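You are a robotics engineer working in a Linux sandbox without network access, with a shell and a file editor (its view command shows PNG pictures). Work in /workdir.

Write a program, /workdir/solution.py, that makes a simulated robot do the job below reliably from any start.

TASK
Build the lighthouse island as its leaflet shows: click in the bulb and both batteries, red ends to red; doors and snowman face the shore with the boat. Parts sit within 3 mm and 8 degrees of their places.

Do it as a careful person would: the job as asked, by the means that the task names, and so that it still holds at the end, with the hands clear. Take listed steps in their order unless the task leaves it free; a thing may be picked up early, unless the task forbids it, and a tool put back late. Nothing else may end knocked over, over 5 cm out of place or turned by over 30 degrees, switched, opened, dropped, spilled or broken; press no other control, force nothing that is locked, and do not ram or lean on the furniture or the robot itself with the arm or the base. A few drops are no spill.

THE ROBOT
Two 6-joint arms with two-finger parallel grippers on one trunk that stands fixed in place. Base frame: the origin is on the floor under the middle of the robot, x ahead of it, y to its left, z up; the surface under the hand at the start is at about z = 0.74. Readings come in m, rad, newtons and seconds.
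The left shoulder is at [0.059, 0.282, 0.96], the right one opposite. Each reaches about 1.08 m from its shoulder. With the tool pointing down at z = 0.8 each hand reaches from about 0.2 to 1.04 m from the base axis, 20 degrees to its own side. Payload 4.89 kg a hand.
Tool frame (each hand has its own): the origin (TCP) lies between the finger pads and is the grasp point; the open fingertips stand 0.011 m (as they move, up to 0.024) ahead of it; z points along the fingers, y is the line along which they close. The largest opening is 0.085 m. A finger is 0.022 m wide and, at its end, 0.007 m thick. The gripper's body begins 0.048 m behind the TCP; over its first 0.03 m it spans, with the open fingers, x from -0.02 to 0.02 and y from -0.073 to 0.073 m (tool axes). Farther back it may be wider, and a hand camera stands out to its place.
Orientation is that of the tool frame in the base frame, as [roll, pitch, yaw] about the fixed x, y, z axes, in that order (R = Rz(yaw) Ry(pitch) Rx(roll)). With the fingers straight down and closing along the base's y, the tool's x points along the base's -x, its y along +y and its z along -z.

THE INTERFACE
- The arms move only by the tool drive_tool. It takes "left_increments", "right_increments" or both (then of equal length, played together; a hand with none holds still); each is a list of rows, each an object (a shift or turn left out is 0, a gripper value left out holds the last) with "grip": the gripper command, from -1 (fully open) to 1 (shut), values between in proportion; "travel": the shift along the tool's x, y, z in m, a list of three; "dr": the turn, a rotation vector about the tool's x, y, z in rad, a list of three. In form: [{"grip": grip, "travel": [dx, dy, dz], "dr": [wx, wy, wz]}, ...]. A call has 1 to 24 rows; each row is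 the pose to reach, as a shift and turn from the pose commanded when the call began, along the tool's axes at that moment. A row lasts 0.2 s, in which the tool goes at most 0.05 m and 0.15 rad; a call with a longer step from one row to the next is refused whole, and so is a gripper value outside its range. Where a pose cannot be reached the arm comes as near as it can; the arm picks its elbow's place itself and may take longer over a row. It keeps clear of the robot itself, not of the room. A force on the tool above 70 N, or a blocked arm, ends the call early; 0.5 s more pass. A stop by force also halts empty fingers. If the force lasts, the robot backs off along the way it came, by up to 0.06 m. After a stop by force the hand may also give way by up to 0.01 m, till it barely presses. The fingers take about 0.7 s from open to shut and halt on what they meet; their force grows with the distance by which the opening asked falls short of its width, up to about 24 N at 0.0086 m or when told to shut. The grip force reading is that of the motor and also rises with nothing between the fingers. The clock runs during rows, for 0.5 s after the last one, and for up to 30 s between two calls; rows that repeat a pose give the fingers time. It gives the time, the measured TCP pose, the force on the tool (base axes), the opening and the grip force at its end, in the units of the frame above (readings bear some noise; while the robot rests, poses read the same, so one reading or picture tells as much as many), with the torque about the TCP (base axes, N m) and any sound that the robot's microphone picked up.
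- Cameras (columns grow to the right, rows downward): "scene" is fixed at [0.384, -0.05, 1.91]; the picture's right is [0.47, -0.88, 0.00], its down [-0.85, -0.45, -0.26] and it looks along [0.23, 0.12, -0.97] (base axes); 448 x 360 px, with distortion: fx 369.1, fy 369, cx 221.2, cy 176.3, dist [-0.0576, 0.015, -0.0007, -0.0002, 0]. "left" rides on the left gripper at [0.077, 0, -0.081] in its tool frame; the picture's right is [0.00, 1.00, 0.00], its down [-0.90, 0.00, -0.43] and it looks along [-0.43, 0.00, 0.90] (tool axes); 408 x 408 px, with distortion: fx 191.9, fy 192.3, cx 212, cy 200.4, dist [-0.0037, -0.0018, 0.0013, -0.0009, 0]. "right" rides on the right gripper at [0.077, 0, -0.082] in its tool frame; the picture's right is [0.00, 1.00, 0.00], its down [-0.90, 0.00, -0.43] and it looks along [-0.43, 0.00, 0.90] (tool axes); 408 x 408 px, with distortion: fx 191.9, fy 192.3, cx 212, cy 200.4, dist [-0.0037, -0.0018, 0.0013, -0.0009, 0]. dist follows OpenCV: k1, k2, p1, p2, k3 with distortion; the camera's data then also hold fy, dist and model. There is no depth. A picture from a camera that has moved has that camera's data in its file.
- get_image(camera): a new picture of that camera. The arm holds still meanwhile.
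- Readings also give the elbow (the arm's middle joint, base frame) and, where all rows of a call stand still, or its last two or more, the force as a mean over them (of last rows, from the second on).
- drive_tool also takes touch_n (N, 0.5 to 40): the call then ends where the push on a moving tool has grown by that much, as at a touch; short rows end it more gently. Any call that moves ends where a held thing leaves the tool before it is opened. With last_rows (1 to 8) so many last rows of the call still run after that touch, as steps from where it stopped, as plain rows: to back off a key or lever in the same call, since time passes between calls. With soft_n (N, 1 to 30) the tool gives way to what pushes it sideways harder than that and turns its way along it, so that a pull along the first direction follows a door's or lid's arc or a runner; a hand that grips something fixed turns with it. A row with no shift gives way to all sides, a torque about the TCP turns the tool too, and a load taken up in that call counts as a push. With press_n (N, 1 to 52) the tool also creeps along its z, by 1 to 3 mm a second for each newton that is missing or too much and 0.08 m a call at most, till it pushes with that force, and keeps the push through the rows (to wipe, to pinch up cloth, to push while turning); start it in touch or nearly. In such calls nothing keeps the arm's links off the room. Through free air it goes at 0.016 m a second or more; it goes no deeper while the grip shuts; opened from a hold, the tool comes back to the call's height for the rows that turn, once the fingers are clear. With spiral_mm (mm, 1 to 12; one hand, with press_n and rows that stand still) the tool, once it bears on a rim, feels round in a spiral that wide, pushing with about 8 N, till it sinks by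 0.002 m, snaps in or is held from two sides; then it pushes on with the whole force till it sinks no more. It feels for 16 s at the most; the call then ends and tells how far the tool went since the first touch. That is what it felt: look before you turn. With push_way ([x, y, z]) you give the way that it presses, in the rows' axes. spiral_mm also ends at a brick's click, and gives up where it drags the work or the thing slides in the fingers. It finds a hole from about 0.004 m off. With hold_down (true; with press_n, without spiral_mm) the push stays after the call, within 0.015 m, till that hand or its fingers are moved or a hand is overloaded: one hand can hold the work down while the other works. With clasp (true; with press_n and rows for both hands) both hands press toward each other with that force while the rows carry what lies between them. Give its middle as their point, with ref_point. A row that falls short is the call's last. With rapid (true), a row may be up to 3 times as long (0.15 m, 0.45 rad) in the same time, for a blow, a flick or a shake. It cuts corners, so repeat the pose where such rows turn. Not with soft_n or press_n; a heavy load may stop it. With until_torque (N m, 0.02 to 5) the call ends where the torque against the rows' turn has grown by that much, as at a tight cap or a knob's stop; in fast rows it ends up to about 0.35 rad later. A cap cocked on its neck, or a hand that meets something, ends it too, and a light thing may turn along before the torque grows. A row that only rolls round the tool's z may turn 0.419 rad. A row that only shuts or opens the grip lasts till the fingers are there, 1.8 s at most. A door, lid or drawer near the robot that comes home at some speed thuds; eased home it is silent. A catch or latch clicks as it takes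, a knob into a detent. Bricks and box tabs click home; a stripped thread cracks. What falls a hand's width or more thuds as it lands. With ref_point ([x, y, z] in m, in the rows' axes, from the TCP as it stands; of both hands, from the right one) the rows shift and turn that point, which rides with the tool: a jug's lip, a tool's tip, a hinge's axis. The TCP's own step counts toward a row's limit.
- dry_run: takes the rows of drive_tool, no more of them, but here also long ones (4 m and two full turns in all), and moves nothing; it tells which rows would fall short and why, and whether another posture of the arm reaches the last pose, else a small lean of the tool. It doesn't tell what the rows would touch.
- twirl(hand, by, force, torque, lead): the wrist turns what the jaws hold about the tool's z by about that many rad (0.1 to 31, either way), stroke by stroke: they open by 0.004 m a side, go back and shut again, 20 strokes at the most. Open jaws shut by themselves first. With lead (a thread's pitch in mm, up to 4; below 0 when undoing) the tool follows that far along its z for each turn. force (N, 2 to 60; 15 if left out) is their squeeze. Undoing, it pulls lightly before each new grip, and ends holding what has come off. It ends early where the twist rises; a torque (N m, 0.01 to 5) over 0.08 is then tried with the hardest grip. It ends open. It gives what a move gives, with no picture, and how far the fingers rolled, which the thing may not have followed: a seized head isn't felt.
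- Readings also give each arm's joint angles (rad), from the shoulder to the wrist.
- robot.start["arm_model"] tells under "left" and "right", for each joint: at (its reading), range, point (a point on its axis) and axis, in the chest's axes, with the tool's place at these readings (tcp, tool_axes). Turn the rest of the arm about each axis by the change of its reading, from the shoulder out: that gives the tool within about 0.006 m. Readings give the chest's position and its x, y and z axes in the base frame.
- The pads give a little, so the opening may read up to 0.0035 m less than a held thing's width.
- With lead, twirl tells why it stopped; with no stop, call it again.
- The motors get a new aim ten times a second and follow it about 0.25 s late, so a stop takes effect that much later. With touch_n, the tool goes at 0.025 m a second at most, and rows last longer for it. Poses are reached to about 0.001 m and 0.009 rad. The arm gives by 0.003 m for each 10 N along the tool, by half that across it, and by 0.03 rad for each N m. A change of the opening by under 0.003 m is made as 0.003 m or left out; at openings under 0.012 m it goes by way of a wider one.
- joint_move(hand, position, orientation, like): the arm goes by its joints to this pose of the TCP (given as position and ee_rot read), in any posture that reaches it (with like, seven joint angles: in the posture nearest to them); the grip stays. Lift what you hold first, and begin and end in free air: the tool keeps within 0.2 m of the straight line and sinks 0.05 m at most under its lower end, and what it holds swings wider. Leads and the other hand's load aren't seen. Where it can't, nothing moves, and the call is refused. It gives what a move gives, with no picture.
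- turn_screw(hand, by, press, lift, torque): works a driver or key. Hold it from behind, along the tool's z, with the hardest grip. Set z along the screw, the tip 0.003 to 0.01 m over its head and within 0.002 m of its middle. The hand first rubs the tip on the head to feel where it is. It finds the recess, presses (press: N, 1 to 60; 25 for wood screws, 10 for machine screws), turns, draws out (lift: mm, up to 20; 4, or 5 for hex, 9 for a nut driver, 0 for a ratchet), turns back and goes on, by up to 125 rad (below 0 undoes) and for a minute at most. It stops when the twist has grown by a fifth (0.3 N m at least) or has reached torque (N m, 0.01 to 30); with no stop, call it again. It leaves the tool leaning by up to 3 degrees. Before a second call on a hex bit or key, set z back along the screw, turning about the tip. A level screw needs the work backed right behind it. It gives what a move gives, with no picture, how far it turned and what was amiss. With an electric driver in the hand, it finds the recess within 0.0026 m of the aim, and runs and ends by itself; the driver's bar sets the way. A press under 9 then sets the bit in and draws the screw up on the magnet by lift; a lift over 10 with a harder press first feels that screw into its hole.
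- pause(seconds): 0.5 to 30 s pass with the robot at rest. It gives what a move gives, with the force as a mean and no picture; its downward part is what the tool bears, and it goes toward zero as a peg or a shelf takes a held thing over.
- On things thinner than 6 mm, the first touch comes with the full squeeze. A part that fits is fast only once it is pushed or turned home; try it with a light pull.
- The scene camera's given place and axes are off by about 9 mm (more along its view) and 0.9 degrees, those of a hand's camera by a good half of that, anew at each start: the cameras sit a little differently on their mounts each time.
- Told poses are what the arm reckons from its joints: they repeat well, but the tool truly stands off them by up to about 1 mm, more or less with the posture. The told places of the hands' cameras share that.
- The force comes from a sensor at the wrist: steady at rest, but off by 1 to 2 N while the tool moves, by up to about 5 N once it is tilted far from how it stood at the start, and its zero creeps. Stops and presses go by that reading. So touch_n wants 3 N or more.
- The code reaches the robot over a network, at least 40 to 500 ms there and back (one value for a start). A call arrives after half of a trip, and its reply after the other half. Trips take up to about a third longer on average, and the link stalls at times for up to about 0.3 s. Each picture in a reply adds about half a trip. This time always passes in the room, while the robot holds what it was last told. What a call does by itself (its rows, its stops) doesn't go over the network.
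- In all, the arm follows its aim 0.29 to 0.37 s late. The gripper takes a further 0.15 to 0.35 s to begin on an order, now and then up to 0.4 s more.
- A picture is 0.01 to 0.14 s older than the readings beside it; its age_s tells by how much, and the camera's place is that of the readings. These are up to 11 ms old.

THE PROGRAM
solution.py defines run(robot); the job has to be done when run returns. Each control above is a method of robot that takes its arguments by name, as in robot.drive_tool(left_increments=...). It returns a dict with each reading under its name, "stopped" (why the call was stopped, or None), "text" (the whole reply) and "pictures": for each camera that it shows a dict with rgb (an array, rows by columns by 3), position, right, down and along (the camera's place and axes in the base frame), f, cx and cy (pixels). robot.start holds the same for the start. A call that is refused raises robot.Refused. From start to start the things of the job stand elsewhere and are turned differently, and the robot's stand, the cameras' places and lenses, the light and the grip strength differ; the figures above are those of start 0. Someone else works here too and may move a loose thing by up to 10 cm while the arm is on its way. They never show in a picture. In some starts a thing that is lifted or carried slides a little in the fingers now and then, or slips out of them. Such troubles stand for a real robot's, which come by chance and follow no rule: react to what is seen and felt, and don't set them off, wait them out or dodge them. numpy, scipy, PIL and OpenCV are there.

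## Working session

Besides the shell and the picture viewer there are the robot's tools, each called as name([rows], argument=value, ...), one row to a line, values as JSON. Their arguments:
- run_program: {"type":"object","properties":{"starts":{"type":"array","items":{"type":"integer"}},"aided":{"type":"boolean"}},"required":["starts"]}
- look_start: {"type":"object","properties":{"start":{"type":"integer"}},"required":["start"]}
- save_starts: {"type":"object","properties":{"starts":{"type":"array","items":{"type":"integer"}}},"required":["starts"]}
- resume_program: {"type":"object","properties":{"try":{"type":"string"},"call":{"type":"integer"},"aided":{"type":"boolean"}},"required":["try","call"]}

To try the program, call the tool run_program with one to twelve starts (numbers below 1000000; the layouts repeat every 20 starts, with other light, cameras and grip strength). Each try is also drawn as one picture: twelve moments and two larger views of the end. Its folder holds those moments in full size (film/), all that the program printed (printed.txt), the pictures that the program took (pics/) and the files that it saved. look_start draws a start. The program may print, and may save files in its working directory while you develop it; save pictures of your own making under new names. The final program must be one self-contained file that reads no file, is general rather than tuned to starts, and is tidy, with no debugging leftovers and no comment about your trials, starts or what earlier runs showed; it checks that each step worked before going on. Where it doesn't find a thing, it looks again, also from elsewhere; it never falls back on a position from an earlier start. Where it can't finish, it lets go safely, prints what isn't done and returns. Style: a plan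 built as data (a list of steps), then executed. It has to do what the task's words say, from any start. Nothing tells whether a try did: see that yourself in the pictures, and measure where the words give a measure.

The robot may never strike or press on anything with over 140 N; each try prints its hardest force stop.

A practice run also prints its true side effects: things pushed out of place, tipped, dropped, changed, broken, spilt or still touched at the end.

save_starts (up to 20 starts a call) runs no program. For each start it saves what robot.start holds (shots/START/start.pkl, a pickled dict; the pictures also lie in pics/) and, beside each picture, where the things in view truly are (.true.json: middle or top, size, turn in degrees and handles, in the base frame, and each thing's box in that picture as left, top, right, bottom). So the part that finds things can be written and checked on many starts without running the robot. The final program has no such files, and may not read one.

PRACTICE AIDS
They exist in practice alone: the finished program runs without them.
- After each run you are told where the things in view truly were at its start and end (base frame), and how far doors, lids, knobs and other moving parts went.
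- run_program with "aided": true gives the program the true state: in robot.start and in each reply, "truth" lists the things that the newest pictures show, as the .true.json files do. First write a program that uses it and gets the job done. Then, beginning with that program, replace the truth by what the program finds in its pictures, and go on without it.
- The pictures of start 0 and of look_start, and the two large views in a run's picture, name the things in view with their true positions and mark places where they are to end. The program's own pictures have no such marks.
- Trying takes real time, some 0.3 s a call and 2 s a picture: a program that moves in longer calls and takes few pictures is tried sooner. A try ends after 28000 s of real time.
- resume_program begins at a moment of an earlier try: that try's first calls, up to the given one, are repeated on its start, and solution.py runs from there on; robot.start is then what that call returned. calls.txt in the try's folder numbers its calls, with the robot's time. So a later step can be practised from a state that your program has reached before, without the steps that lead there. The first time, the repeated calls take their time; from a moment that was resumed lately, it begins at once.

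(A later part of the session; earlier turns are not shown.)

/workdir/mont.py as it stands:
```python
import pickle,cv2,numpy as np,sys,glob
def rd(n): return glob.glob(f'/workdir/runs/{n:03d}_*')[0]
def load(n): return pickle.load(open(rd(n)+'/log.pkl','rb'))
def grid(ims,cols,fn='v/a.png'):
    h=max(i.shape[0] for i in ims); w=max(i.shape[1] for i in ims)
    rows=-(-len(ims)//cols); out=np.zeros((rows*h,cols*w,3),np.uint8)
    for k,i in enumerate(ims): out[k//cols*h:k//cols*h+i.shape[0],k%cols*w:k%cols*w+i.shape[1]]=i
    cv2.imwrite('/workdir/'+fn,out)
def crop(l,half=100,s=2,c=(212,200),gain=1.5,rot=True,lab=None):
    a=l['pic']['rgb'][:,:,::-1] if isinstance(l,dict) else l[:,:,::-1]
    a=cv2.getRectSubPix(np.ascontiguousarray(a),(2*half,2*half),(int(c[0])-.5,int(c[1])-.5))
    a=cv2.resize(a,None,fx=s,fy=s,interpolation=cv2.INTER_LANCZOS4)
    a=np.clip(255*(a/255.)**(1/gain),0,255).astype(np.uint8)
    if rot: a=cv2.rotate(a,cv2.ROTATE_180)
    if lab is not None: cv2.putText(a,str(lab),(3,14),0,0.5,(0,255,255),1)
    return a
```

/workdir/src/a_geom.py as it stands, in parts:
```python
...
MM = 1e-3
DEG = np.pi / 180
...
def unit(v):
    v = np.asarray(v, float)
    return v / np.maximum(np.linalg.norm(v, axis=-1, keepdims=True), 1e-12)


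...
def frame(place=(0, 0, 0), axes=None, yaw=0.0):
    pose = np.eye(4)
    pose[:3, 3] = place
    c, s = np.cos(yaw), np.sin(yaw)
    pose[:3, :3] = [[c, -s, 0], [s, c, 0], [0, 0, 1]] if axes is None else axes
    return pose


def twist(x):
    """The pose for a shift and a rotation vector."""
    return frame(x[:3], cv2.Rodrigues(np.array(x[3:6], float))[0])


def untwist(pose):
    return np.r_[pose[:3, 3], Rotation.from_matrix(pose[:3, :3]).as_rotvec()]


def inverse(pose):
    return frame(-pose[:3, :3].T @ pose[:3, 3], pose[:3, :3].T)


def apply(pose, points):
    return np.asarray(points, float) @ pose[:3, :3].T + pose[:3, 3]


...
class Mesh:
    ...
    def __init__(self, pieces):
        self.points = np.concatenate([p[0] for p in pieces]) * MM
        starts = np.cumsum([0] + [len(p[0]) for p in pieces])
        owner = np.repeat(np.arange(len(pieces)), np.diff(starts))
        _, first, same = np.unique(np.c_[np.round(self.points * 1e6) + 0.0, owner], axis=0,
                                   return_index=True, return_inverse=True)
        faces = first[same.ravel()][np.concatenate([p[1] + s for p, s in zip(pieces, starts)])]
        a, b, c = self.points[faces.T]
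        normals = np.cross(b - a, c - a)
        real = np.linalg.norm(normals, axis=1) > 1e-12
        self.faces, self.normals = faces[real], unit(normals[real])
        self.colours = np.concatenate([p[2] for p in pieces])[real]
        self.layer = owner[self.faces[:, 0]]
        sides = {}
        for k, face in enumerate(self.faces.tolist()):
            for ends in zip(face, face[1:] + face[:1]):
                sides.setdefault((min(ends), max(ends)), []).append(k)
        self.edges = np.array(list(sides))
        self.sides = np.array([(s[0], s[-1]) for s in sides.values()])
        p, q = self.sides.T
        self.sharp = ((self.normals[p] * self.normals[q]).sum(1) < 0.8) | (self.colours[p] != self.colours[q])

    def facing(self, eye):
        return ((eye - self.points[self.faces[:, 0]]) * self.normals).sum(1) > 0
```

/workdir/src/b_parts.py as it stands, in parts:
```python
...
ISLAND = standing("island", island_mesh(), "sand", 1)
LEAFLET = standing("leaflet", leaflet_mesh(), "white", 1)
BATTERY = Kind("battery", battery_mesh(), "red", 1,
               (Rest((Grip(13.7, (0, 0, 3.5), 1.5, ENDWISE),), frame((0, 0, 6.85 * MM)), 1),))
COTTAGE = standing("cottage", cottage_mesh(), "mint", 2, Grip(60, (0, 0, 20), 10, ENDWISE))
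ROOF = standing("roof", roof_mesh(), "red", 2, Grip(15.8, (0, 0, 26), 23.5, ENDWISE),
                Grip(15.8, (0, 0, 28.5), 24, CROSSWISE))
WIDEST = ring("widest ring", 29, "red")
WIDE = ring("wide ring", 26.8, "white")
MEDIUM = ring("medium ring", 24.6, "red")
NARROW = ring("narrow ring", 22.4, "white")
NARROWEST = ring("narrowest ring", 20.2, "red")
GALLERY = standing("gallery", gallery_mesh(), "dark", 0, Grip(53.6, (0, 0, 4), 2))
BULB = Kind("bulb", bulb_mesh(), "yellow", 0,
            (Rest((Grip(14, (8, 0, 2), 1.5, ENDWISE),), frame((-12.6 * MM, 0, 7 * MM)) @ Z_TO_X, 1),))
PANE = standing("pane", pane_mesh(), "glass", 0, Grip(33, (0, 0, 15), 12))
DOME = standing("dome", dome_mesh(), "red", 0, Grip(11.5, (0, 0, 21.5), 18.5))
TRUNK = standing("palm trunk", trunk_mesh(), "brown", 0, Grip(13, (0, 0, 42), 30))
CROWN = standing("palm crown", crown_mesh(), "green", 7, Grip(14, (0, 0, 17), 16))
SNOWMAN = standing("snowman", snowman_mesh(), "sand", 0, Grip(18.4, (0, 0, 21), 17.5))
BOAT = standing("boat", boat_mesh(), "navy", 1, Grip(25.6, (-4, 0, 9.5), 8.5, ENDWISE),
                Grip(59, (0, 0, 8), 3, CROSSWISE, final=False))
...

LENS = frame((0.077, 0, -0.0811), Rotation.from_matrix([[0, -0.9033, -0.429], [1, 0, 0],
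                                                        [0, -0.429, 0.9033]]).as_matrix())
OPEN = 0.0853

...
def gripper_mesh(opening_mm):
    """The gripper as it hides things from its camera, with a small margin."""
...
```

View /workdir/v/a.png

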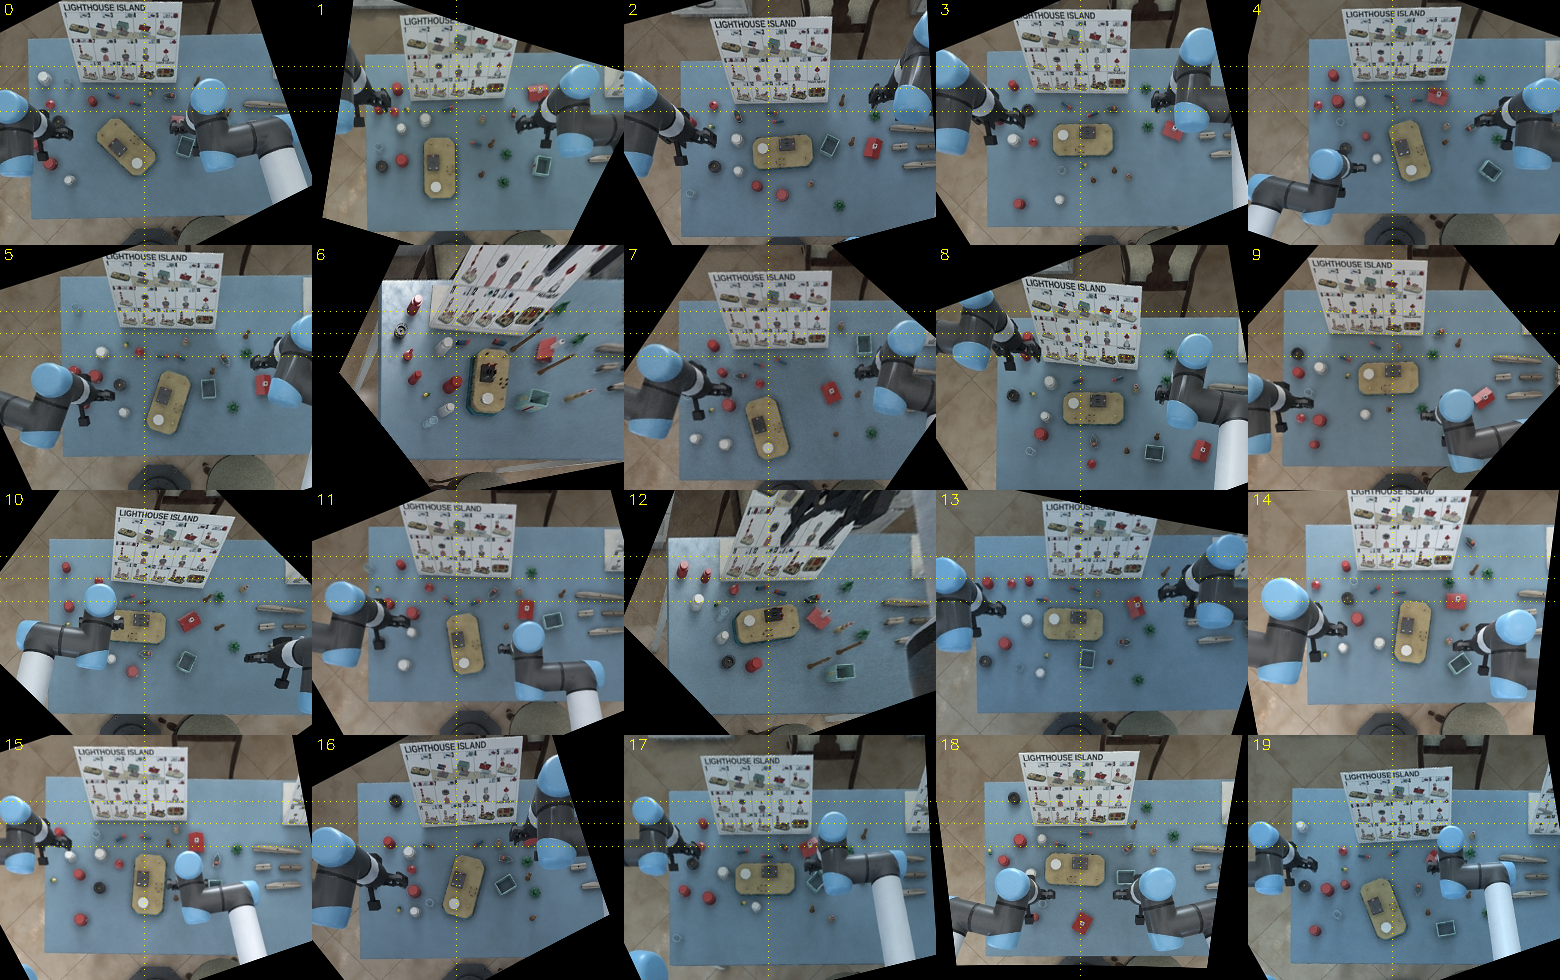

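```bash
cd /workdir; cat > build.sh <<'E'
#!/bin/bash
# concatenates src/*.py into full.py (the self-contained program)
cd /workdir; python - <<'P'
import glob
t='\n\n'.join(open(f).read().strip('\n')+'\n' for f in sorted(glob.glob('src/*.py')))
open('full.py','w').write(t)
P
E
chmod +x build.sh; ./build.sh; python - <<'E'
from full import *
import pickle
np.set_printoptions(precision=4,suppress=True,linewidth=150)
D=[]
for s in range(20):
    d=pickle.load(open(f'shots/{s}/start.pkl','rb'))
    for h in ('left','right'):
        p=d['pictures'][h]; told=frame(p['position'],Rotation.from_matrix(np.array([p['right'],p['down'],p['along']]).T).as_matrix())
        T=frame(d[h+'_position'],Rotation.from_euler('xyz',d[h+'_ee_rot']).as_matrix())
        D.append(np.r_[untwist(inverse(T)@told@inverse(LENS))*1e3,p['f'],p['cx'],p['cy'],p['dist'][0]])
    if s<4: print(d['chest position'],d['left_position'],d['right_position'],[j['point'] for j in d['arm_model']['left']['joints']] if 'joints' in d['arm_model']['left'] else d['arm_model']['left'])
D=np.array(D); print(D.mean(0),D.std(0)); print(D[::2].mean(0),D[1::2].mean(0))
print(d.keys())
print(np.array([pickle.load(open(f'shots/{s}/start.pkl','rb'))['left_position']+pickle.load(open(f'shots/{s}/start.pkl','rb'))['right_position'] for s in range(20)]))
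E
```

```text
[-0.0001, 0.0001, 0.96] [0.6266, 0.2827, 1.0068] [0.6243, -0.1747, 1.0452] {'at': [0.00541, 0.22846, 0.0, 1.66696, 1.89438, 1.57027, 0.00611], 'range': [[-2.96706, 2.96706], [-1.65806, 1.95477], [0.0, 0.0], [0.03491, 2.86234], [-1.15192, 4.76475], [-2.96706, 2.96706], [-3.05433, 3.05433]], 'point': [[0.06, 0.42, 0.0], [0.0592, 0.282, 0.0], [0.0592, 0.282, 0.0], [0.1562, 0.4125, 0.414], [0.5277, 0.4104, 0.2889], [0.527, 0.2834, 0.2889], [0.6269, 0.2828, 0.1888]], 'axis': [[0.0, 0.0, -1.0], [0.0055, 1.0, 0.0], [0.0, 0.0, 0.0], [0.0055, 1.0, 0.0], [-0.0055, -1.0, 0.0], [1.0, -0.0055, -0.0011], [0.0011, 0.0005, 1.0]], 'slides': [False, False, False, False, False, False, False], 'tcp': [0.6268, 0.2828, 0.0468], 'tool_axes': [[-1.0, -0.0007, 0.0011], [-0.0007, 1.0, -0.0005], [-0.0011, -0.0005, -1.0]]}
[-0.0001, 0.0001, 0.96] [0.623, 0.2794, 1.0903] [0.5944, -0.2606, 0.9864] {'at': [0.01152, 0.17698, 0.0, 1.51198, 1.69087, 1.57045, 0.01396], 'range': [[-2.96706, 2.96706], [-1.65806, 1.95477], [0.0, 0.0], [0.03491, 2.86234], [-1.15192, 4.76475], [-2.96706, 2.96706], [-3.05433, 3.05433]], 'point': [[0.06, 0.42, 0.0], [0.0584, 0.282, 0.0], [0.0584, 0.282, 0.0], [0.1348, 0.4121, 0.4184], [0.524, 0.4076, 0.3721], [0.5225, 0.2806, 0.3721], [0.6227, 0.2794, 0.2723]], 'axis': [[0.0, 0.0, -1.0], [0.0116, 0.9999, 0.0], [0.0, 0.0, 0.0], [0.0116, 0.9999, 0.0], [-0.0116, -0.9999, 0.0], [0.9999, -0.0116, 0.0018], [-0.0018, 0.0003, 1.0]], 'slides': [False, False, False, False, False, False, False], 'tcp': [0.623, 0.2794, 0.1303], 'tool_axes': [[-1.0, -0.0024, -0.0018], [-0.0024, 1.0, -0.0004], [0.0018, -0.0003, -1.0]]}
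[-0.0, -0.0001, 0.96] [0.5367, 0.1626, 1.0725] [0.6527, -0.4363, 1.0754] {'at': [0.24504, 0.09163, 0.0, 1.65562, 1.74725, 1.57045, 0.24574], 'range': [[-2.96706, 2.96706], [-1.65806, 1.95477], [0.0, 0.0], [0.03491, 2.86234], [-1.15192, 4.76475], [-2.96706, 2.96706], [-3.05433, 3.05433]], 'point': [[0.06, 0.42, 0.0], [0.0265, 0.2861, 0.0], [0.0265, 0.2861, 0.0], [0.096, 0.4038, 0.4232], [0.4704, 0.3101, 0.3544], [0.4396, 0.1869, 0.3544], [0.5366, 0.1626, 0.2543]], 'axis': [[0.0, 0.0, -1.0], [0.2427, 0.9701, 0.0], [0.0, 0.0, 0.0], [0.2427, 0.9701, 0.0], [-0.2427, -0.9701, 0.0], [0.9701, -0.2427, -0.0001], [0.0002, 0.0003, 1.0]], 'slides': [False, False, False, False, False, False, False], 'tcp': [0.5366, 0.1626, 0.1123], 'tool_axes': [[-1.0, -0.0006, 0.0002], [-0.0006, 1.0, -0.0003], [-0.0002, -0.0003, -1.0]]}
[-0.0, 0.0001, 0.9599] [0.6098, 0.2012, 1.0836] [0.6688, -0.3247, 1.0524] {'at': [0.15045, 0.20769, 0.0, 1.49156, 1.6996, 1.5708, 0.15045], 'range': [[-2.96706, 2.96706], [-1.65806, 1.95477], [0.0, 0.0], [0.03491, 2.86234], [-1.15192, 4.76475], [-2.96706, 2.96706], [-3.05433, 3.05433]], 'point': [[0.06, 0.42, 0.0], [0.0393, 0.2836, 0.0], [0.0393, 0.2836, 0.0], [0.1456, 0.3999, 0.4159], [0.53, 0.3416, 0.3657], [0.511, 0.2161, 0.3656], [0.6099, 0.2011, 0.2657]], 'axis': [[0.0, 0.0, -1.0], [0.1499, 0.9887, 0.0], [0.0, 0.0, 0.0], [0.1499, 0.9887, 0.0], [-0.1499, -0.9887, 0.0], [0.9887, -0.1499, 0.0003], [-0.0003, 0.0, 1.0]], 'slides': [False, False, False, False, False, False, False], 'tcp': [0.6099, 0.2011, 0.1236], 'tool_axes': [[-1.0, 0.0001, -0.0003], [0.0001, 1.0, 0.0], [0.0003, 0.0, -1.0]]}
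[ -0.095   -0.0671  -0.181    0.3381  -1.2169   0.0987 191.9    212.     200.4     -0.0037] [0.41   0.4055 0.3203 1.2084 1.0351 1.1095 0.     0.     0.     0.    ]
[ -0.0383  -0.0582  -0.4563   0.4216  -1.4316   0.1489 191.9    212.     200.4     -0.0037] [ -0.1517  -0.076    0.0942   0.2546  -1.0021   0.0485 191.9    212.     200.4     -0.0037]
dict_keys(['stopped', 'text', 'clock', 'left_position', 'left_ee_rot', 'left_ft_force', 'left_ft_torque', 'left_width', 'left_finger_force', 'left_joint angles', 'left_elbow', 'right_position', 'right_ee_rot', 'right_ft_force', 'right_ft_torque', 'right_width', 'right_finger_force', 'right_joint angles', 'right_elbow', 'chest position', 'chest axes', 'pictures', 'arm_model'])
[[ 0.6266  0.2827  1.0068  0.6243 -0.1747  1.0452]
 [ 0.623   0.2794  1.0903  0.5944 -0.2606  0.9864]
 [ 0.5367  0.1626  1.0725  0.6527 -0.4363  1.0754]
 [ 0.6098  0.2012  1.0836  0.6688 -0.3247  1.0524]
 [ 0.5328  0.1741  0.988   0.6756 -0.3188  1.0567]
 [ 0.5527  0.0904  1.0437  0.6449 -0.4794  1.064 ]
 [ 0.6359  0.1293  1.0467  0.5887 -0.4516  1.0597]
 [ 0.5473  0.1212  1.0562  0.6063 -0.4031  1.0341]
 [ 0.6634  0.1636  0.9888  0.5034 -0.363   1.0166]
 [ 0.5717  0.312   1.0175  0.53   -0.1824  1.0227]
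 [ 0.6149  0.203   1.0309  0.5079 -0.3306  1.0487]
 [ 0.6193  0.1697  1.0414  0.536  -0.2623  1.0088]
 [ 0.6315  0.2222  1.0825  0.5491 -0.3455  1.0839]
 [ 0.6354  0.2986  1.0624  0.6905 -0.3308  1.0469]
 [ 0.5756  0.1796  1.0676  0.5393 -0.2918  0.9968]
 [ 0.6686  0.2861  1.0211  0.5248 -0.198   1.0236]
 [ 0.5325  0.1754  1.0721  0.657  -0.2741  1.0781]
 [ 0.6656  0.285   0.9913  0.5756 -0.2355  1.0613]
 [ 0.5367  0.1639  1.0065  0.5334 -0.1736  1.0167]
 [ 0.6308  0.3001  0.991   0.6186 -0.2462  1.0008]]
```

```bash
cd /workdir; python - <<'E'
import re
t=open('src/b_parts.py').read()
a=t.index('LENS = frame'); b=t.index('OPEN = 0.0853')
t=t[:a]+'LENS = twist([0.077, 0, -0.0812, 0, -0.4446, 0]) @ frame(yaw=90 * DEG)\n'+t[b:]
open('src/b_parts.py','w').write(t)
t=open('src/a_geom.py').read()
t=t.replace('''    def facing(self, eye):
        return ((eye - self.points[self.faces[:, 0]]) * self.normals).sum(1) > 0
''','''        self.middle = (self.points.min(0) + self.points.max(0)) / 2

    def facing(self, eye):
        return ((eye - self.points[self.faces[:, 0]]) * self.normals).sum(1) > 0

    def cast(self, eye, rays):
        """How far each unit ray from the eye goes till it meets a face, and which."""
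        front = np.flatnonzero(self.facing(eye))
        if not len(front):
            return np.full(len(rays), np.inf), np.zeros(len(rays), int)
        a, b, c = self.points[self.faces[front].T] - eye
        ab, bc, ca = (rays @ np.cross(p, q).T for p, q in ((a, b), (b, c), (c, a)))
        volume = (np.cross(a, b) * c).sum(1)
        depth = np.where((ab <= 0) & (bc <= 0) & (ca <= 0), volume / np.minimum(ab + bc + ca, -1e-15), np.inf)
        return depth.min(1), front[depth.argmin(1)]

    def hides(self, pose, eye, points):
        back = inverse(pose)
        ways = (points - eye) @ pose[:3, :3]
        return self.cast(apply(back, eye), unit(ways))[0] < np.linalg.norm(ways, axis=1) - 0.6 * MM
''').replace("(self.colours[p] != self.colours[q])\n\n        self.middle","(self.colours[p] != self.colours[q])\n        self.middle")
open('src/a_geom.py','w').write(t)
E
cat > src/c_view.py <<'E'
# ---------------------------------------------------------------- pictures

class View:
    """One picture of a hand camera, with the camera's true place."""

    def __init__(self, picture, mount, opening):
        self.rgb = picture["rgb"].astype(np.float32)
        self.size = np.array(self.rgb.shape[1::-1])
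        self.focal = np.array([picture["f"], picture.get("fy", picture["f"])])
        self.centre = np.array([picture["cx"], picture["cy"]])
        self.distortion = np.array(picture.get("dist", np.zeros(5)), float)
        axes = np.array([picture["right"], picture["down"], picture["along"]]).T
        self.told = frame(picture["position"], Rotation.from_matrix(axes).as_matrix())
        self.tool = self.told @ inverse(LENS)
        self.opening = opening
        self.mount(mount)

    def mount(self, offset):
        self.pose = self.told @ offset
        self.eye = self.pose[:3, 3]
        gripper = gripper_mesh(round(self.opening / MM))
        covered = np.zeros(self.rgb.shape[:2], np.uint8)
        for face in self.pixels(apply(self.tool, gripper.points))[gripper.faces]:
            cv2.fillConvexPoly(covered, np.round(face).astype(np.int32), 1)
        self.free = cv2.dilate(covered, np.ones((5, 5))) == 0
        self.free[[0, 1, 2, -3, -2, -1]] = self.free[:, [0, 1, 2, -3, -2, -1]] = False

    def pixels(self, points):
        q = (points - self.eye) @ self.pose[:3, :3]
        x, y = (np.clip(q[..., k] / np.maximum(q[..., 2], MM), -2.5, 2.5) for k in (0, 1))
        k1, k2, p1, p2, k3 = self.distortion
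        r = x * x + y * y
        gain = 1 + r * (k1 + r * (k2 + r * k3))
        return np.stack([x * gain + 2 * p1 * x * y + p2 * (r + 2 * x * x),
                         y * gain + 2 * p2 * x * y + p1 * (r + 2 * y * y)], -1) * self.focal + self.centre

    def rays(self, pixels):
        flat = (np.asarray(pixels, float) - self.centre) / self.focal
        true = cv2.undistortPoints(flat.reshape(-1, 1, 2), np.eye(3), self.distortion)[:, 0]
        return unit(np.c_[true, np.ones(len(true))] @ self.pose[:3, :3].T)

    def on_level(self, pixels, z):
        rays = self.rays(pixels)
        return self.eye + rays * (z - self.eye[2]) / np.minimum(rays[:, 2:], -0.01)

    def cells(self, pixels):
        u, v = np.moveaxis(np.clip(np.round(pixels), 0, self.size - 1).astype(int), -1, 0)
        return v, u

    def sample(self, pixels):
        pixels = pixels.astype(np.float32)
        return cv2.remap(self.rgb, pixels[..., 0], pixels[..., 1], cv2.INTER_CUBIC, borderMode=cv2.BORDER_REPLICATE)

    def sees(self, points, covers=()):
        seen = self.free[self.cells(self.pixels(points))]
        for mesh, pose in covers:
            seen[seen] = ~mesh.hides(pose, self.eye, points[seen])
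        return seen

    def outline(self, mesh, pose, covers=(), spacing=2.5):
        """Points on the mesh's visible edges: place in the mesh, normal in the picture, weight, is a silhouette."""
        first, second = mesh.facing(apply(inverse(pose), self.eye))[mesh.sides.T]
        shown = np.flatnonzero((first != second) | (mesh.sharp & first))
        start, end = self.pixels(apply(pose, mesh.points))[mesh.edges[shown].T]
        length = np.linalg.norm(end - start, axis=1)
        count = np.where(length < 0.5, 0, np.maximum(1, np.round(length / spacing))).astype(int)
        edge = np.repeat(np.arange(len(shown)), count)
        share = ((np.arange(len(edge)) - (np.cumsum(count) - count)[edge] + 0.5) / count[edge])[:, None]
        a, b = mesh.points[mesh.edges[shown[edge]].T]
        points = a + share * (b - a)
        seen = self.sees(apply(pose, points), [(mesh, pose), *covers])
        edge = edge[seen]
        normals = unit(end - start)[edge, ::-1] * (1, -1)
        return points[seen], normals, length[edge] / count[edge] / spacing, (first != second)[shown[edge]]

    def snap(self, pixels, normals, reach):
        """The offset to the likeliest edge along each normal, and that edge's contrast."""
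        steps = np.arange(-reach - 1, reach + 1.01, 0.5)
        line = pixels[:, None] + steps[:, None] * normals[:, None]
        along = (normals[:, ::-1] * (1, -1))[:, None]
        profile = sum(self.sample(line + k * along) for k in (-1, 0, 1)) / 3
        slope = np.linalg.norm(profile[:, 2:] - profile[:, :-2], axis=2) / np.sqrt(3)
        before, here, after, steps = slope[:, :-2], slope[:, 1:-1], slope[:, 2:], steps[2:-2]
        merit = np.where((here >= before) & (here > after), np.sqrt(here) * np.exp(-1.4 * (steps / reach) ** 2), 0)
        best = np.arange(len(pixels)), merit.argmax(1)
        bend = np.minimum(before[best] - 2 * here[best] + after[best], -1e-6)
        found = merit[best] > 0
        return found * (steps[best[1]] + 0.25 * (before[best] - after[best]) / bend), found * here[best]


def fit_edges(sights, spread, reaches):
    """Finds the numbers x, each about zero with its spread, that lay meshes on the edges in pictures.

    A sight is (view, mesh, covers, place), where place(x) gives the mesh's pose."""
    spread = np.asarray(spread, float)
    basis = np.diag(spread)[spread > 0]
    x = np.zeros(len(basis))
    for reach in reaches:
        misses, slopes, weights = [], [], []
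        for view, mesh, covers, place in sights:
            pose = place(x @ basis)
            points, normals, weight, _ = view.outline(mesh, pose, covers)
            if len(points):
                pixels = view.pixels(apply(pose, points))
                offset, contrast = view.snap(pixels, normals, reach)
                nudged = np.array([apply(place(x @ basis + 0.01 * b), points) for b in basis])
                slopes.append(((view.pixels(nudged) - pixels) * normals).sum(2).T / 0.01)
                misses.append(offset)
                weights.append(weight * np.clip((contrast - 2.5) / 8, 0, 1))
        if not misses:
            break
        miss, slope, weight = np.concatenate(misses), np.concatenate(slopes), np.concatenate(weights)
        step = np.zeros(len(x))
        for scale in (1, 0.5, 0.3, 0.3, 0.3):
            trust = weight / (1 + ((slope @ step - miss) / (scale * reach)) ** 2) ** 2
            step = np.linalg.solve(slope.T @ (slope * trust[:, None]) + np.eye(len(x)), slope.T @ (trust * miss) - x)
        x += step
    return x @ basis


def refine(mesh, pose, views, spread, covers=(), reaches=(4, 3, 2, 1.5), pivot=None):
    """The pose fitted to the pictures; it shifts and turns along the pivot's axes."""
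    pivot = frame(pose[:3, 3]) if pivot is None else pivot
    rest = inverse(pivot) @ pose

    def place(x):
        return pivot @ twist(x) @ rest

    return place(fit_edges([(view, mesh, covers, place) for view in views], spread, reaches))


def support(view, mesh, pose, covers=()):
    """How well the mesh's silhouette lies on edges of the picture, from 0 to 1."""
    points, normals, weight, silhouette = view.outline(mesh, pose, covers)
    if not len(points):
        return 0.0
    offset, contrast = view.snap(view.pixels(apply(pose, points)), normals, 2.5)
    weight = weight * np.where(silhouette, 1, 0.3)
    return (weight * np.exp(-(offset / 0.9) ** 2) * np.clip((contrast - 1.5) / 4, 0, 1)).sum() / (weight.sum() + 2)


def probes(view, mesh, pose, n=20):
    """A grid of points on and round the mesh as the view has it, with their colours ('' for beside it)."""
    corners = view.pixels(apply(pose, mesh.points))
    low, high = corners.min(0), corners.max(0)
    pitch = np.sqrt((high - low).prod()) / n + 1e-3
    across, down = (np.arange(a - 2.5 * pitch, b + 2.5 * pitch, pitch) for a, b in zip(low, high))
    rays = view.rays(np.dstack(np.meshgrid(across, down)).reshape(-1, 2))
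    depth, face = mesh.cast(apply(inverse(pose), view.eye), rays @ pose[:3, :3])
    hit = np.isfinite(depth)
    near = cv2.dilate(hit.reshape(len(down), -1).astype(np.uint8), np.ones((5, 5))).ravel() > 0
    depth[~hit] = np.linalg.norm(apply(pose, mesh.middle) - view.eye)
    return (view.eye + rays * depth[:, None])[near], np.where(hit, mesh.colours[face], "")[near]
E
./build.sh
cat > dev.py <<'E'
# offline helpers on top of full.py
from full import *
import pickle,glob,json
from mont import grid,crop,load
np.set_printoptions(precision=3,suppress=True,linewidth=160)
def overlay(v,items,size=400,half=None,gain=1.4,rot=True,covers=(),c=None,lab=None):
    us=[];U=[]
    for m,T in items:
        p,n,w,s=v.outline(m,T,covers,spacing=2); us.append(v.pixels(apply(T,p))); U.append(v.pixels(apply(T,m.points)))
    if c is None:
        U=np.concatenate(U); c=np.round((U.min(0)+U.max(0))/2).astype(int)
        if half is None: half=min(260,int((U.max(0)-U.min(0)).max()/2*1.2+8))
    s=size/(2*half+1)
    a=cv2.getRectSubPix(np.ascontiguousarray(v.rgb[:,:,::-1].astype(np.uint8)),(2*half+1,2*half+1),(float(c[0]),float(c[1])))
    a=cv2.resize(a,(size,size),interpolation=cv2.INTER_LANCZOS4); a=np.clip(255*(a/255.)**(1/gain),0,255).astype(np.uint8)
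    for u in us:
        for p in (u-c+half+0.5)*s-0.5: cv2.circle(a,tuple(np.round(p*16).astype(int).tolist()),9,(0,255,255),-1,cv2.LINE_AA,4)
    a=cv2.rotate(a,cv2.ROTATE_180) if rot else a
    if lab is not None: cv2.putText(a,str(lab),(3,14),0,0.45,(255,255,255),1)
    return a
M0=dict(left=twist(np.array([-5.71,-1.55,-.87,4.8,3.3,10.8])*1e-3),right=twist(np.array([3.15,5.16,-4.68,5.8,7.3,3.3])*1e-3))
def P(x,y,w=0,z=740): return frame(np.array([x,y,z])*MM,yaw=w*DEG)
K0=dict(base=(ISLAND,P(646.3,70.7,44.7)),r1=(WIDEST,P(581.3,403.9)),r2=(WIDE,P(953.5,420.9)),r3=(MEDIUM,P(666.5,462)),r4=(NARROW,P(506.6,320.6)),r5=(NARROWEST,P(849.4,213.6)),gal=(GALLERY,P(762.6,363.9)),dome=(DOME,P(841.9,401.2)),pane=(PANE,P(927.3,317.5)),cot=(COTTAGE,P(639.9,-185.1,161.3)),roof=(ROOF,P(745.2,-168.5,-97.2)),trunk=(TRUNK,P(784.1,-371.7)),snow=(SNOWMAN,P(852.6,-225.1,142)),boat=(BOAT,P(866.9,-118.1,84.1)),bat=(BATTERY,P(838.6,27.6,76.3)),bulb=(BULB,P(886.1,-39.8,165.9)),crown=(CROWN,P(659.8,-299.5,-154.4)))
E
cat > t1.py <<'E'
from dev import *
import time
L=load(4); V=[View(l['pic'],M0['left'],OPEN) for l in L]
T=P(930,70)
print(LEAFLET.mesh.points.min(0),LEAFLET.mesh.points.max(0))
ims=[overlay(V[i],[(LEAFLET.mesh,T)],c=np.array([204,204]),half=204) for i in (0,6,11)]
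L=load(7)
for l in (L[0],L[8],L[14],L[20],L[26],L[32],L[38],L[42],L[46]):
    v=View(l['pic'],M0['right'],OPEN); k,T=K0[l['tag']]; T=T@k.rests[0].pose
    t=time.time(); T2=refine(k.mesh,T,[v],[.005,.005,0,0,0,.1]); t=time.time()-t
    print(l['tag'],untwist(T2@inverse(T))[5]/DEG,(T2-T)[:3,3]/MM,support(v,k.mesh,T2),'%.3f s'%t)
    ims.append(overlay(v,[(k.mesh,T2)]))
grid(ims,4)
E
python t1.py
```

```text
[-0.    -0.212  0.   ] [0.155 0.212 0.262]
base -0.1043568739434256 [ 0.668 -0.217  0.   ] 0.7936743579906618 0.026 s
cot 0.055470954036361944 [-0.158  0.127  0.   ] 0.9323200842764299 0.006 s
roof -0.050128505635056726 [-0.062  0.149  0.   ] 0.9133439762233106 0.005 s
crown -0.18096032994684888 [-0.217  0.152  0.   ] 0.7861071503955859 0.007 s
trunk 0.13242564385902758 [-0.228  0.04   0.   ] 0.8466554030779458 0.005 s
snow 0.13932984807240176 [-0.505 -0.012  0.   ] 0.764626566949031 0.006 s
boat -0.12664587677256606 [-0.147  0.321  0.   ] 0.84229913078641 0.006 s
bulb -0.24368337248536281 [-0.227 -0.016  0.   ] 0.868167068961912 0.004 s
bat -0.38727993665502713 [-0.121  0.025  0.   ] 0.7226278677886889 0.004 s
```

View /workdir/v/a.png

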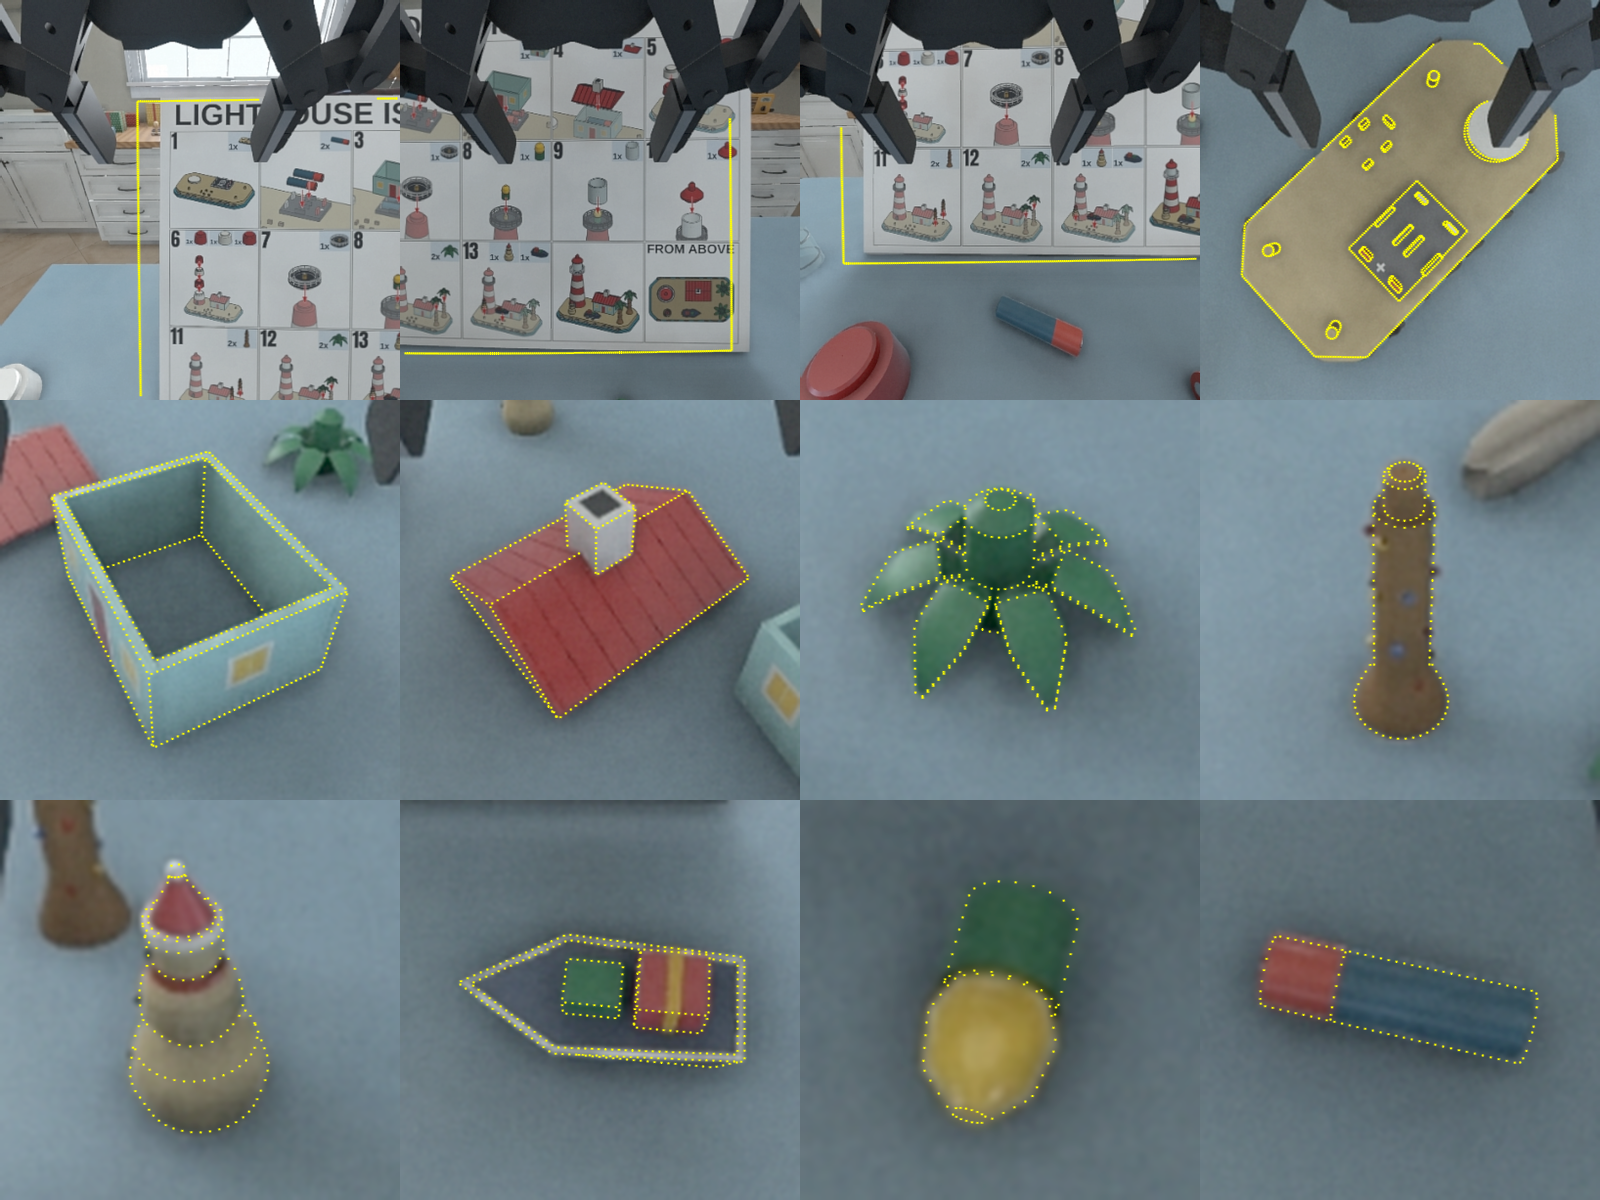

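```bash
cd /workdir; cat > t2.py <<'E'
from dev import *
L=load(4); V=[View(l['pic'],M0['left'],OPEN) for l in L[:15]]
T=P(930,52,-2)
T=refine(LEAFLET.mesh,T,V,[.02,.02,.005,0,.05,.1],reaches=(10,8,6,4,3,2))
print(untwist(T)/MM,[round(support(v,LEAFLET.mesh,T),2) for v in V])
ims=[overlay(V[i],[(LEAFLET.mesh,T)],c=np.array([204,204]),half=204) for i in (0,4,11)]
# from above panel
v=V[14]
up=unit(apply(T,[[.152,0,.262]])[0]-T[:3,3]); ys=np.arange(-.115,-.215,-.00015); ss=np.arange(.075,.015,-.00015)
pts=T[:3,3]+ss[:,None,None]*up+ys[None,:,None]*T[:3,1]
a=np.clip(v.sample(v.pixels(pts))[:,:,::-1]*1.8,0,255).astype(np.uint8)
grid(ims+[a],4)
# colours
import collections
C=collections.defaultdict(list)
for run,h in ((5,'left'),(7,'right')):
    L=[l for l in load(run) if l['hand']==h]
    tb=np.median(np.concatenate([l['pic']['rgb'][250:,:].reshape(-1,3)[::17] for l in L if not l['tag'].startswith('feat')]),0); print(h,tb)
    for l in L:
        v=View(l['pic'],M0[h],OPEN)
        if l['tag'] not in K0: continue
        k,T=K0[l['tag']]; T=T@k.rests[0].pose
        p,c=probes(v,k.mesh,T); ok=v.sees(p)
        g=np.log((v.rgb[v.cells(v.pixels(p))]+8)/(tb+8))
        f=np.c_[g.mean(1),g[:,0]-g[:,1],g[:,2]-g[:,1]]
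        for col in set(c): C[(col,l['tag'] if col else '',h)].append(f[ok&(c==col)])
for k in sorted(C):
    f=np.concatenate(C[k]); q=np.percentile(f,[15,50,85],axis=0)
    print('%-7s %-6s %-5s'%k,len(f),*['(%.2f %.2f %.2f)'%tuple(q[:,i]) for i in range(3)])
E
python t2.py
```

```text
[932.243  56.261 745.084  -0.977  55.991 -26.646] [np.float64(0.58), np.float64(0.33), np.float64(0.4), np.float64(0.41), np.float64(0.46), np.float64(0.25), np.float64(0.64), np.float64(0.97), np.float64(0.68), np.float64(0.75), np.float64(0.78), np.float64(0.79), np.float64(0.95), np.float64(0.73), np.float64(0.74)]
left [56. 55. 55.]
right [30. 34. 36.]
               left  4784 (0.16 0.49 0.73) (-0.21 -0.19 -0.12) (0.07 0.10 0.11)
               right 9260 (0.45 0.81 1.04) (-0.12 -0.09 -0.04) (-0.00 0.04 0.05)
blue    bat    right 741 (0.15 0.30 0.41) (-0.40 -0.31 -0.22) (0.09 0.13 0.16)
brown   base   left  13 (0.05 0.10 0.18) (0.13 0.14 0.16) (-0.26 -0.24 -0.23)
brown   base   right 19 (0.18 0.57 0.67) (0.20 0.25 0.29) (-0.34 -0.31 -0.27)
brown   trunk  right 1608 (0.29 0.46 0.71) (0.20 0.31 0.36) (-0.43 -0.36 -0.18)
dark    base   left  211 (-0.19 0.06 0.25) (-0.06 -0.05 -0.02) (0.00 0.03 0.04)
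dark    base   right 191 (0.24 0.47 0.67) (0.04 0.06 0.08) (-0.05 -0.03 -0.01)
dark    gal    left  860 (-0.60 -0.22 0.31) (-0.14 -0.06 -0.04) (0.02 0.04 0.09)
glass   pane   left  475 (0.60 0.73 0.96) (-0.24 -0.21 -0.18) (0.07 0.09 0.10)
green   boat   right 103 (0.16 0.29 0.38) (-0.52 -0.42 -0.27) (-0.36 -0.32 -0.20)
green   bulb   right 539 (-0.03 0.19 0.34) (-0.52 -0.44 -0.30) (-0.38 -0.33 -0.25)
green   crown  right 1152 (0.13 0.50 0.73) (-0.59 -0.47 -0.31) (-0.37 -0.31 -0.19)
mint    cot    right 1157 (0.52 0.89 1.24) (-0.25 -0.20 -0.12) (-0.05 -0.03 -0.00)
navy    boat   right 542 (0.05 0.25 0.53) (-0.13 -0.02 0.07) (0.01 0.08 0.16)
red     base   left  12 (-0.57 -0.43 -0.12) (0.54 0.75 0.89) (0.00 0.03 0.05)
red     base   right 11 (-0.01 0.35 0.56) (0.69 0.80 1.03) (-0.12 -0.07 -0.04)
red     bat    right 219 (0.39 0.48 0.59) (0.50 0.82 0.93) (-0.18 -0.11 -0.02)
red     boat   right 236 (0.03 0.50 0.71) (0.37 0.68 0.84) (-0.51 -0.06 0.04)
red     dome   left  842 (0.01 0.15 0.46) (0.45 0.69 0.83) (0.00 0.03 0.08)
red     r1     left  980 (-0.21 0.12 0.37) (0.25 0.69 0.93) (0.00 0.03 0.10)
red     r3     left  991 (-0.15 0.12 0.44) (0.30 0.74 0.92) (0.00 0.03 0.10)
red     r5     left  662 (-0.32 -0.08 0.08) (0.41 0.69 0.82) (0.00 0.03 0.09)
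red     roof   right 1417 (0.50 0.72 0.93) (0.49 0.75 0.92) (-0.07 -0.05 0.00)
red     snow   right 257 (0.52 0.69 0.97) (0.40 0.72 0.89) (-0.05 -0.01 0.03)
rim     pane   left  109 (0.71 0.85 1.39) (-0.19 -0.17 -0.06) (0.02 0.07 0.08)
sand    base   left  1530 (0.45 0.58 0.67) (0.06 0.06 0.07) (-0.27 -0.26 -0.24)
sand    base   right 1434 (0.88 1.00 1.11) (0.16 0.17 0.18) (-0.33 -0.31 -0.29)
sand    snow   right 1252 (0.60 0.81 1.08) (0.10 0.14 0.18) (-0.30 -0.26 -0.18)
white   base   left  114 (1.01 1.04 1.11) (-0.04 -0.04 -0.03) (-0.02 -0.01 -0.01)
white   base   right 115 (1.28 1.45 1.51) (0.06 0.07 0.08) (-0.08 -0.06 -0.06)
white   boat   right 165 (0.74 1.03 1.17) (0.02 0.04 0.06) (-0.04 -0.03 -0.00)
white   r2     left  654 (0.64 0.87 1.14) (-0.11 -0.05 -0.04) (-0.01 0.01 0.06)
white   r4     left  992 (0.47 0.67 0.91) (-0.12 -0.07 -0.04) (-0.01 0.02 0.07)
white   roof   right 158 (0.73 1.17 1.43) (0.05 0.09 0.19) (-0.06 -0.05 -0.01)
white   snow   right 151 (1.11 1.26 1.42) (0.05 0.11 0.23) (-0.07 -0.04 -0.02)
yellow  bulb   right 642 (0.55 0.79 0.96) (0.16 0.25 0.27) (-0.93 -0.77 -0.49)
yellow  gal    left  18 (-1.32 0.01 0.47) (0.07 0.14 0.21) (-1.08 -0.57 -0.41)
```

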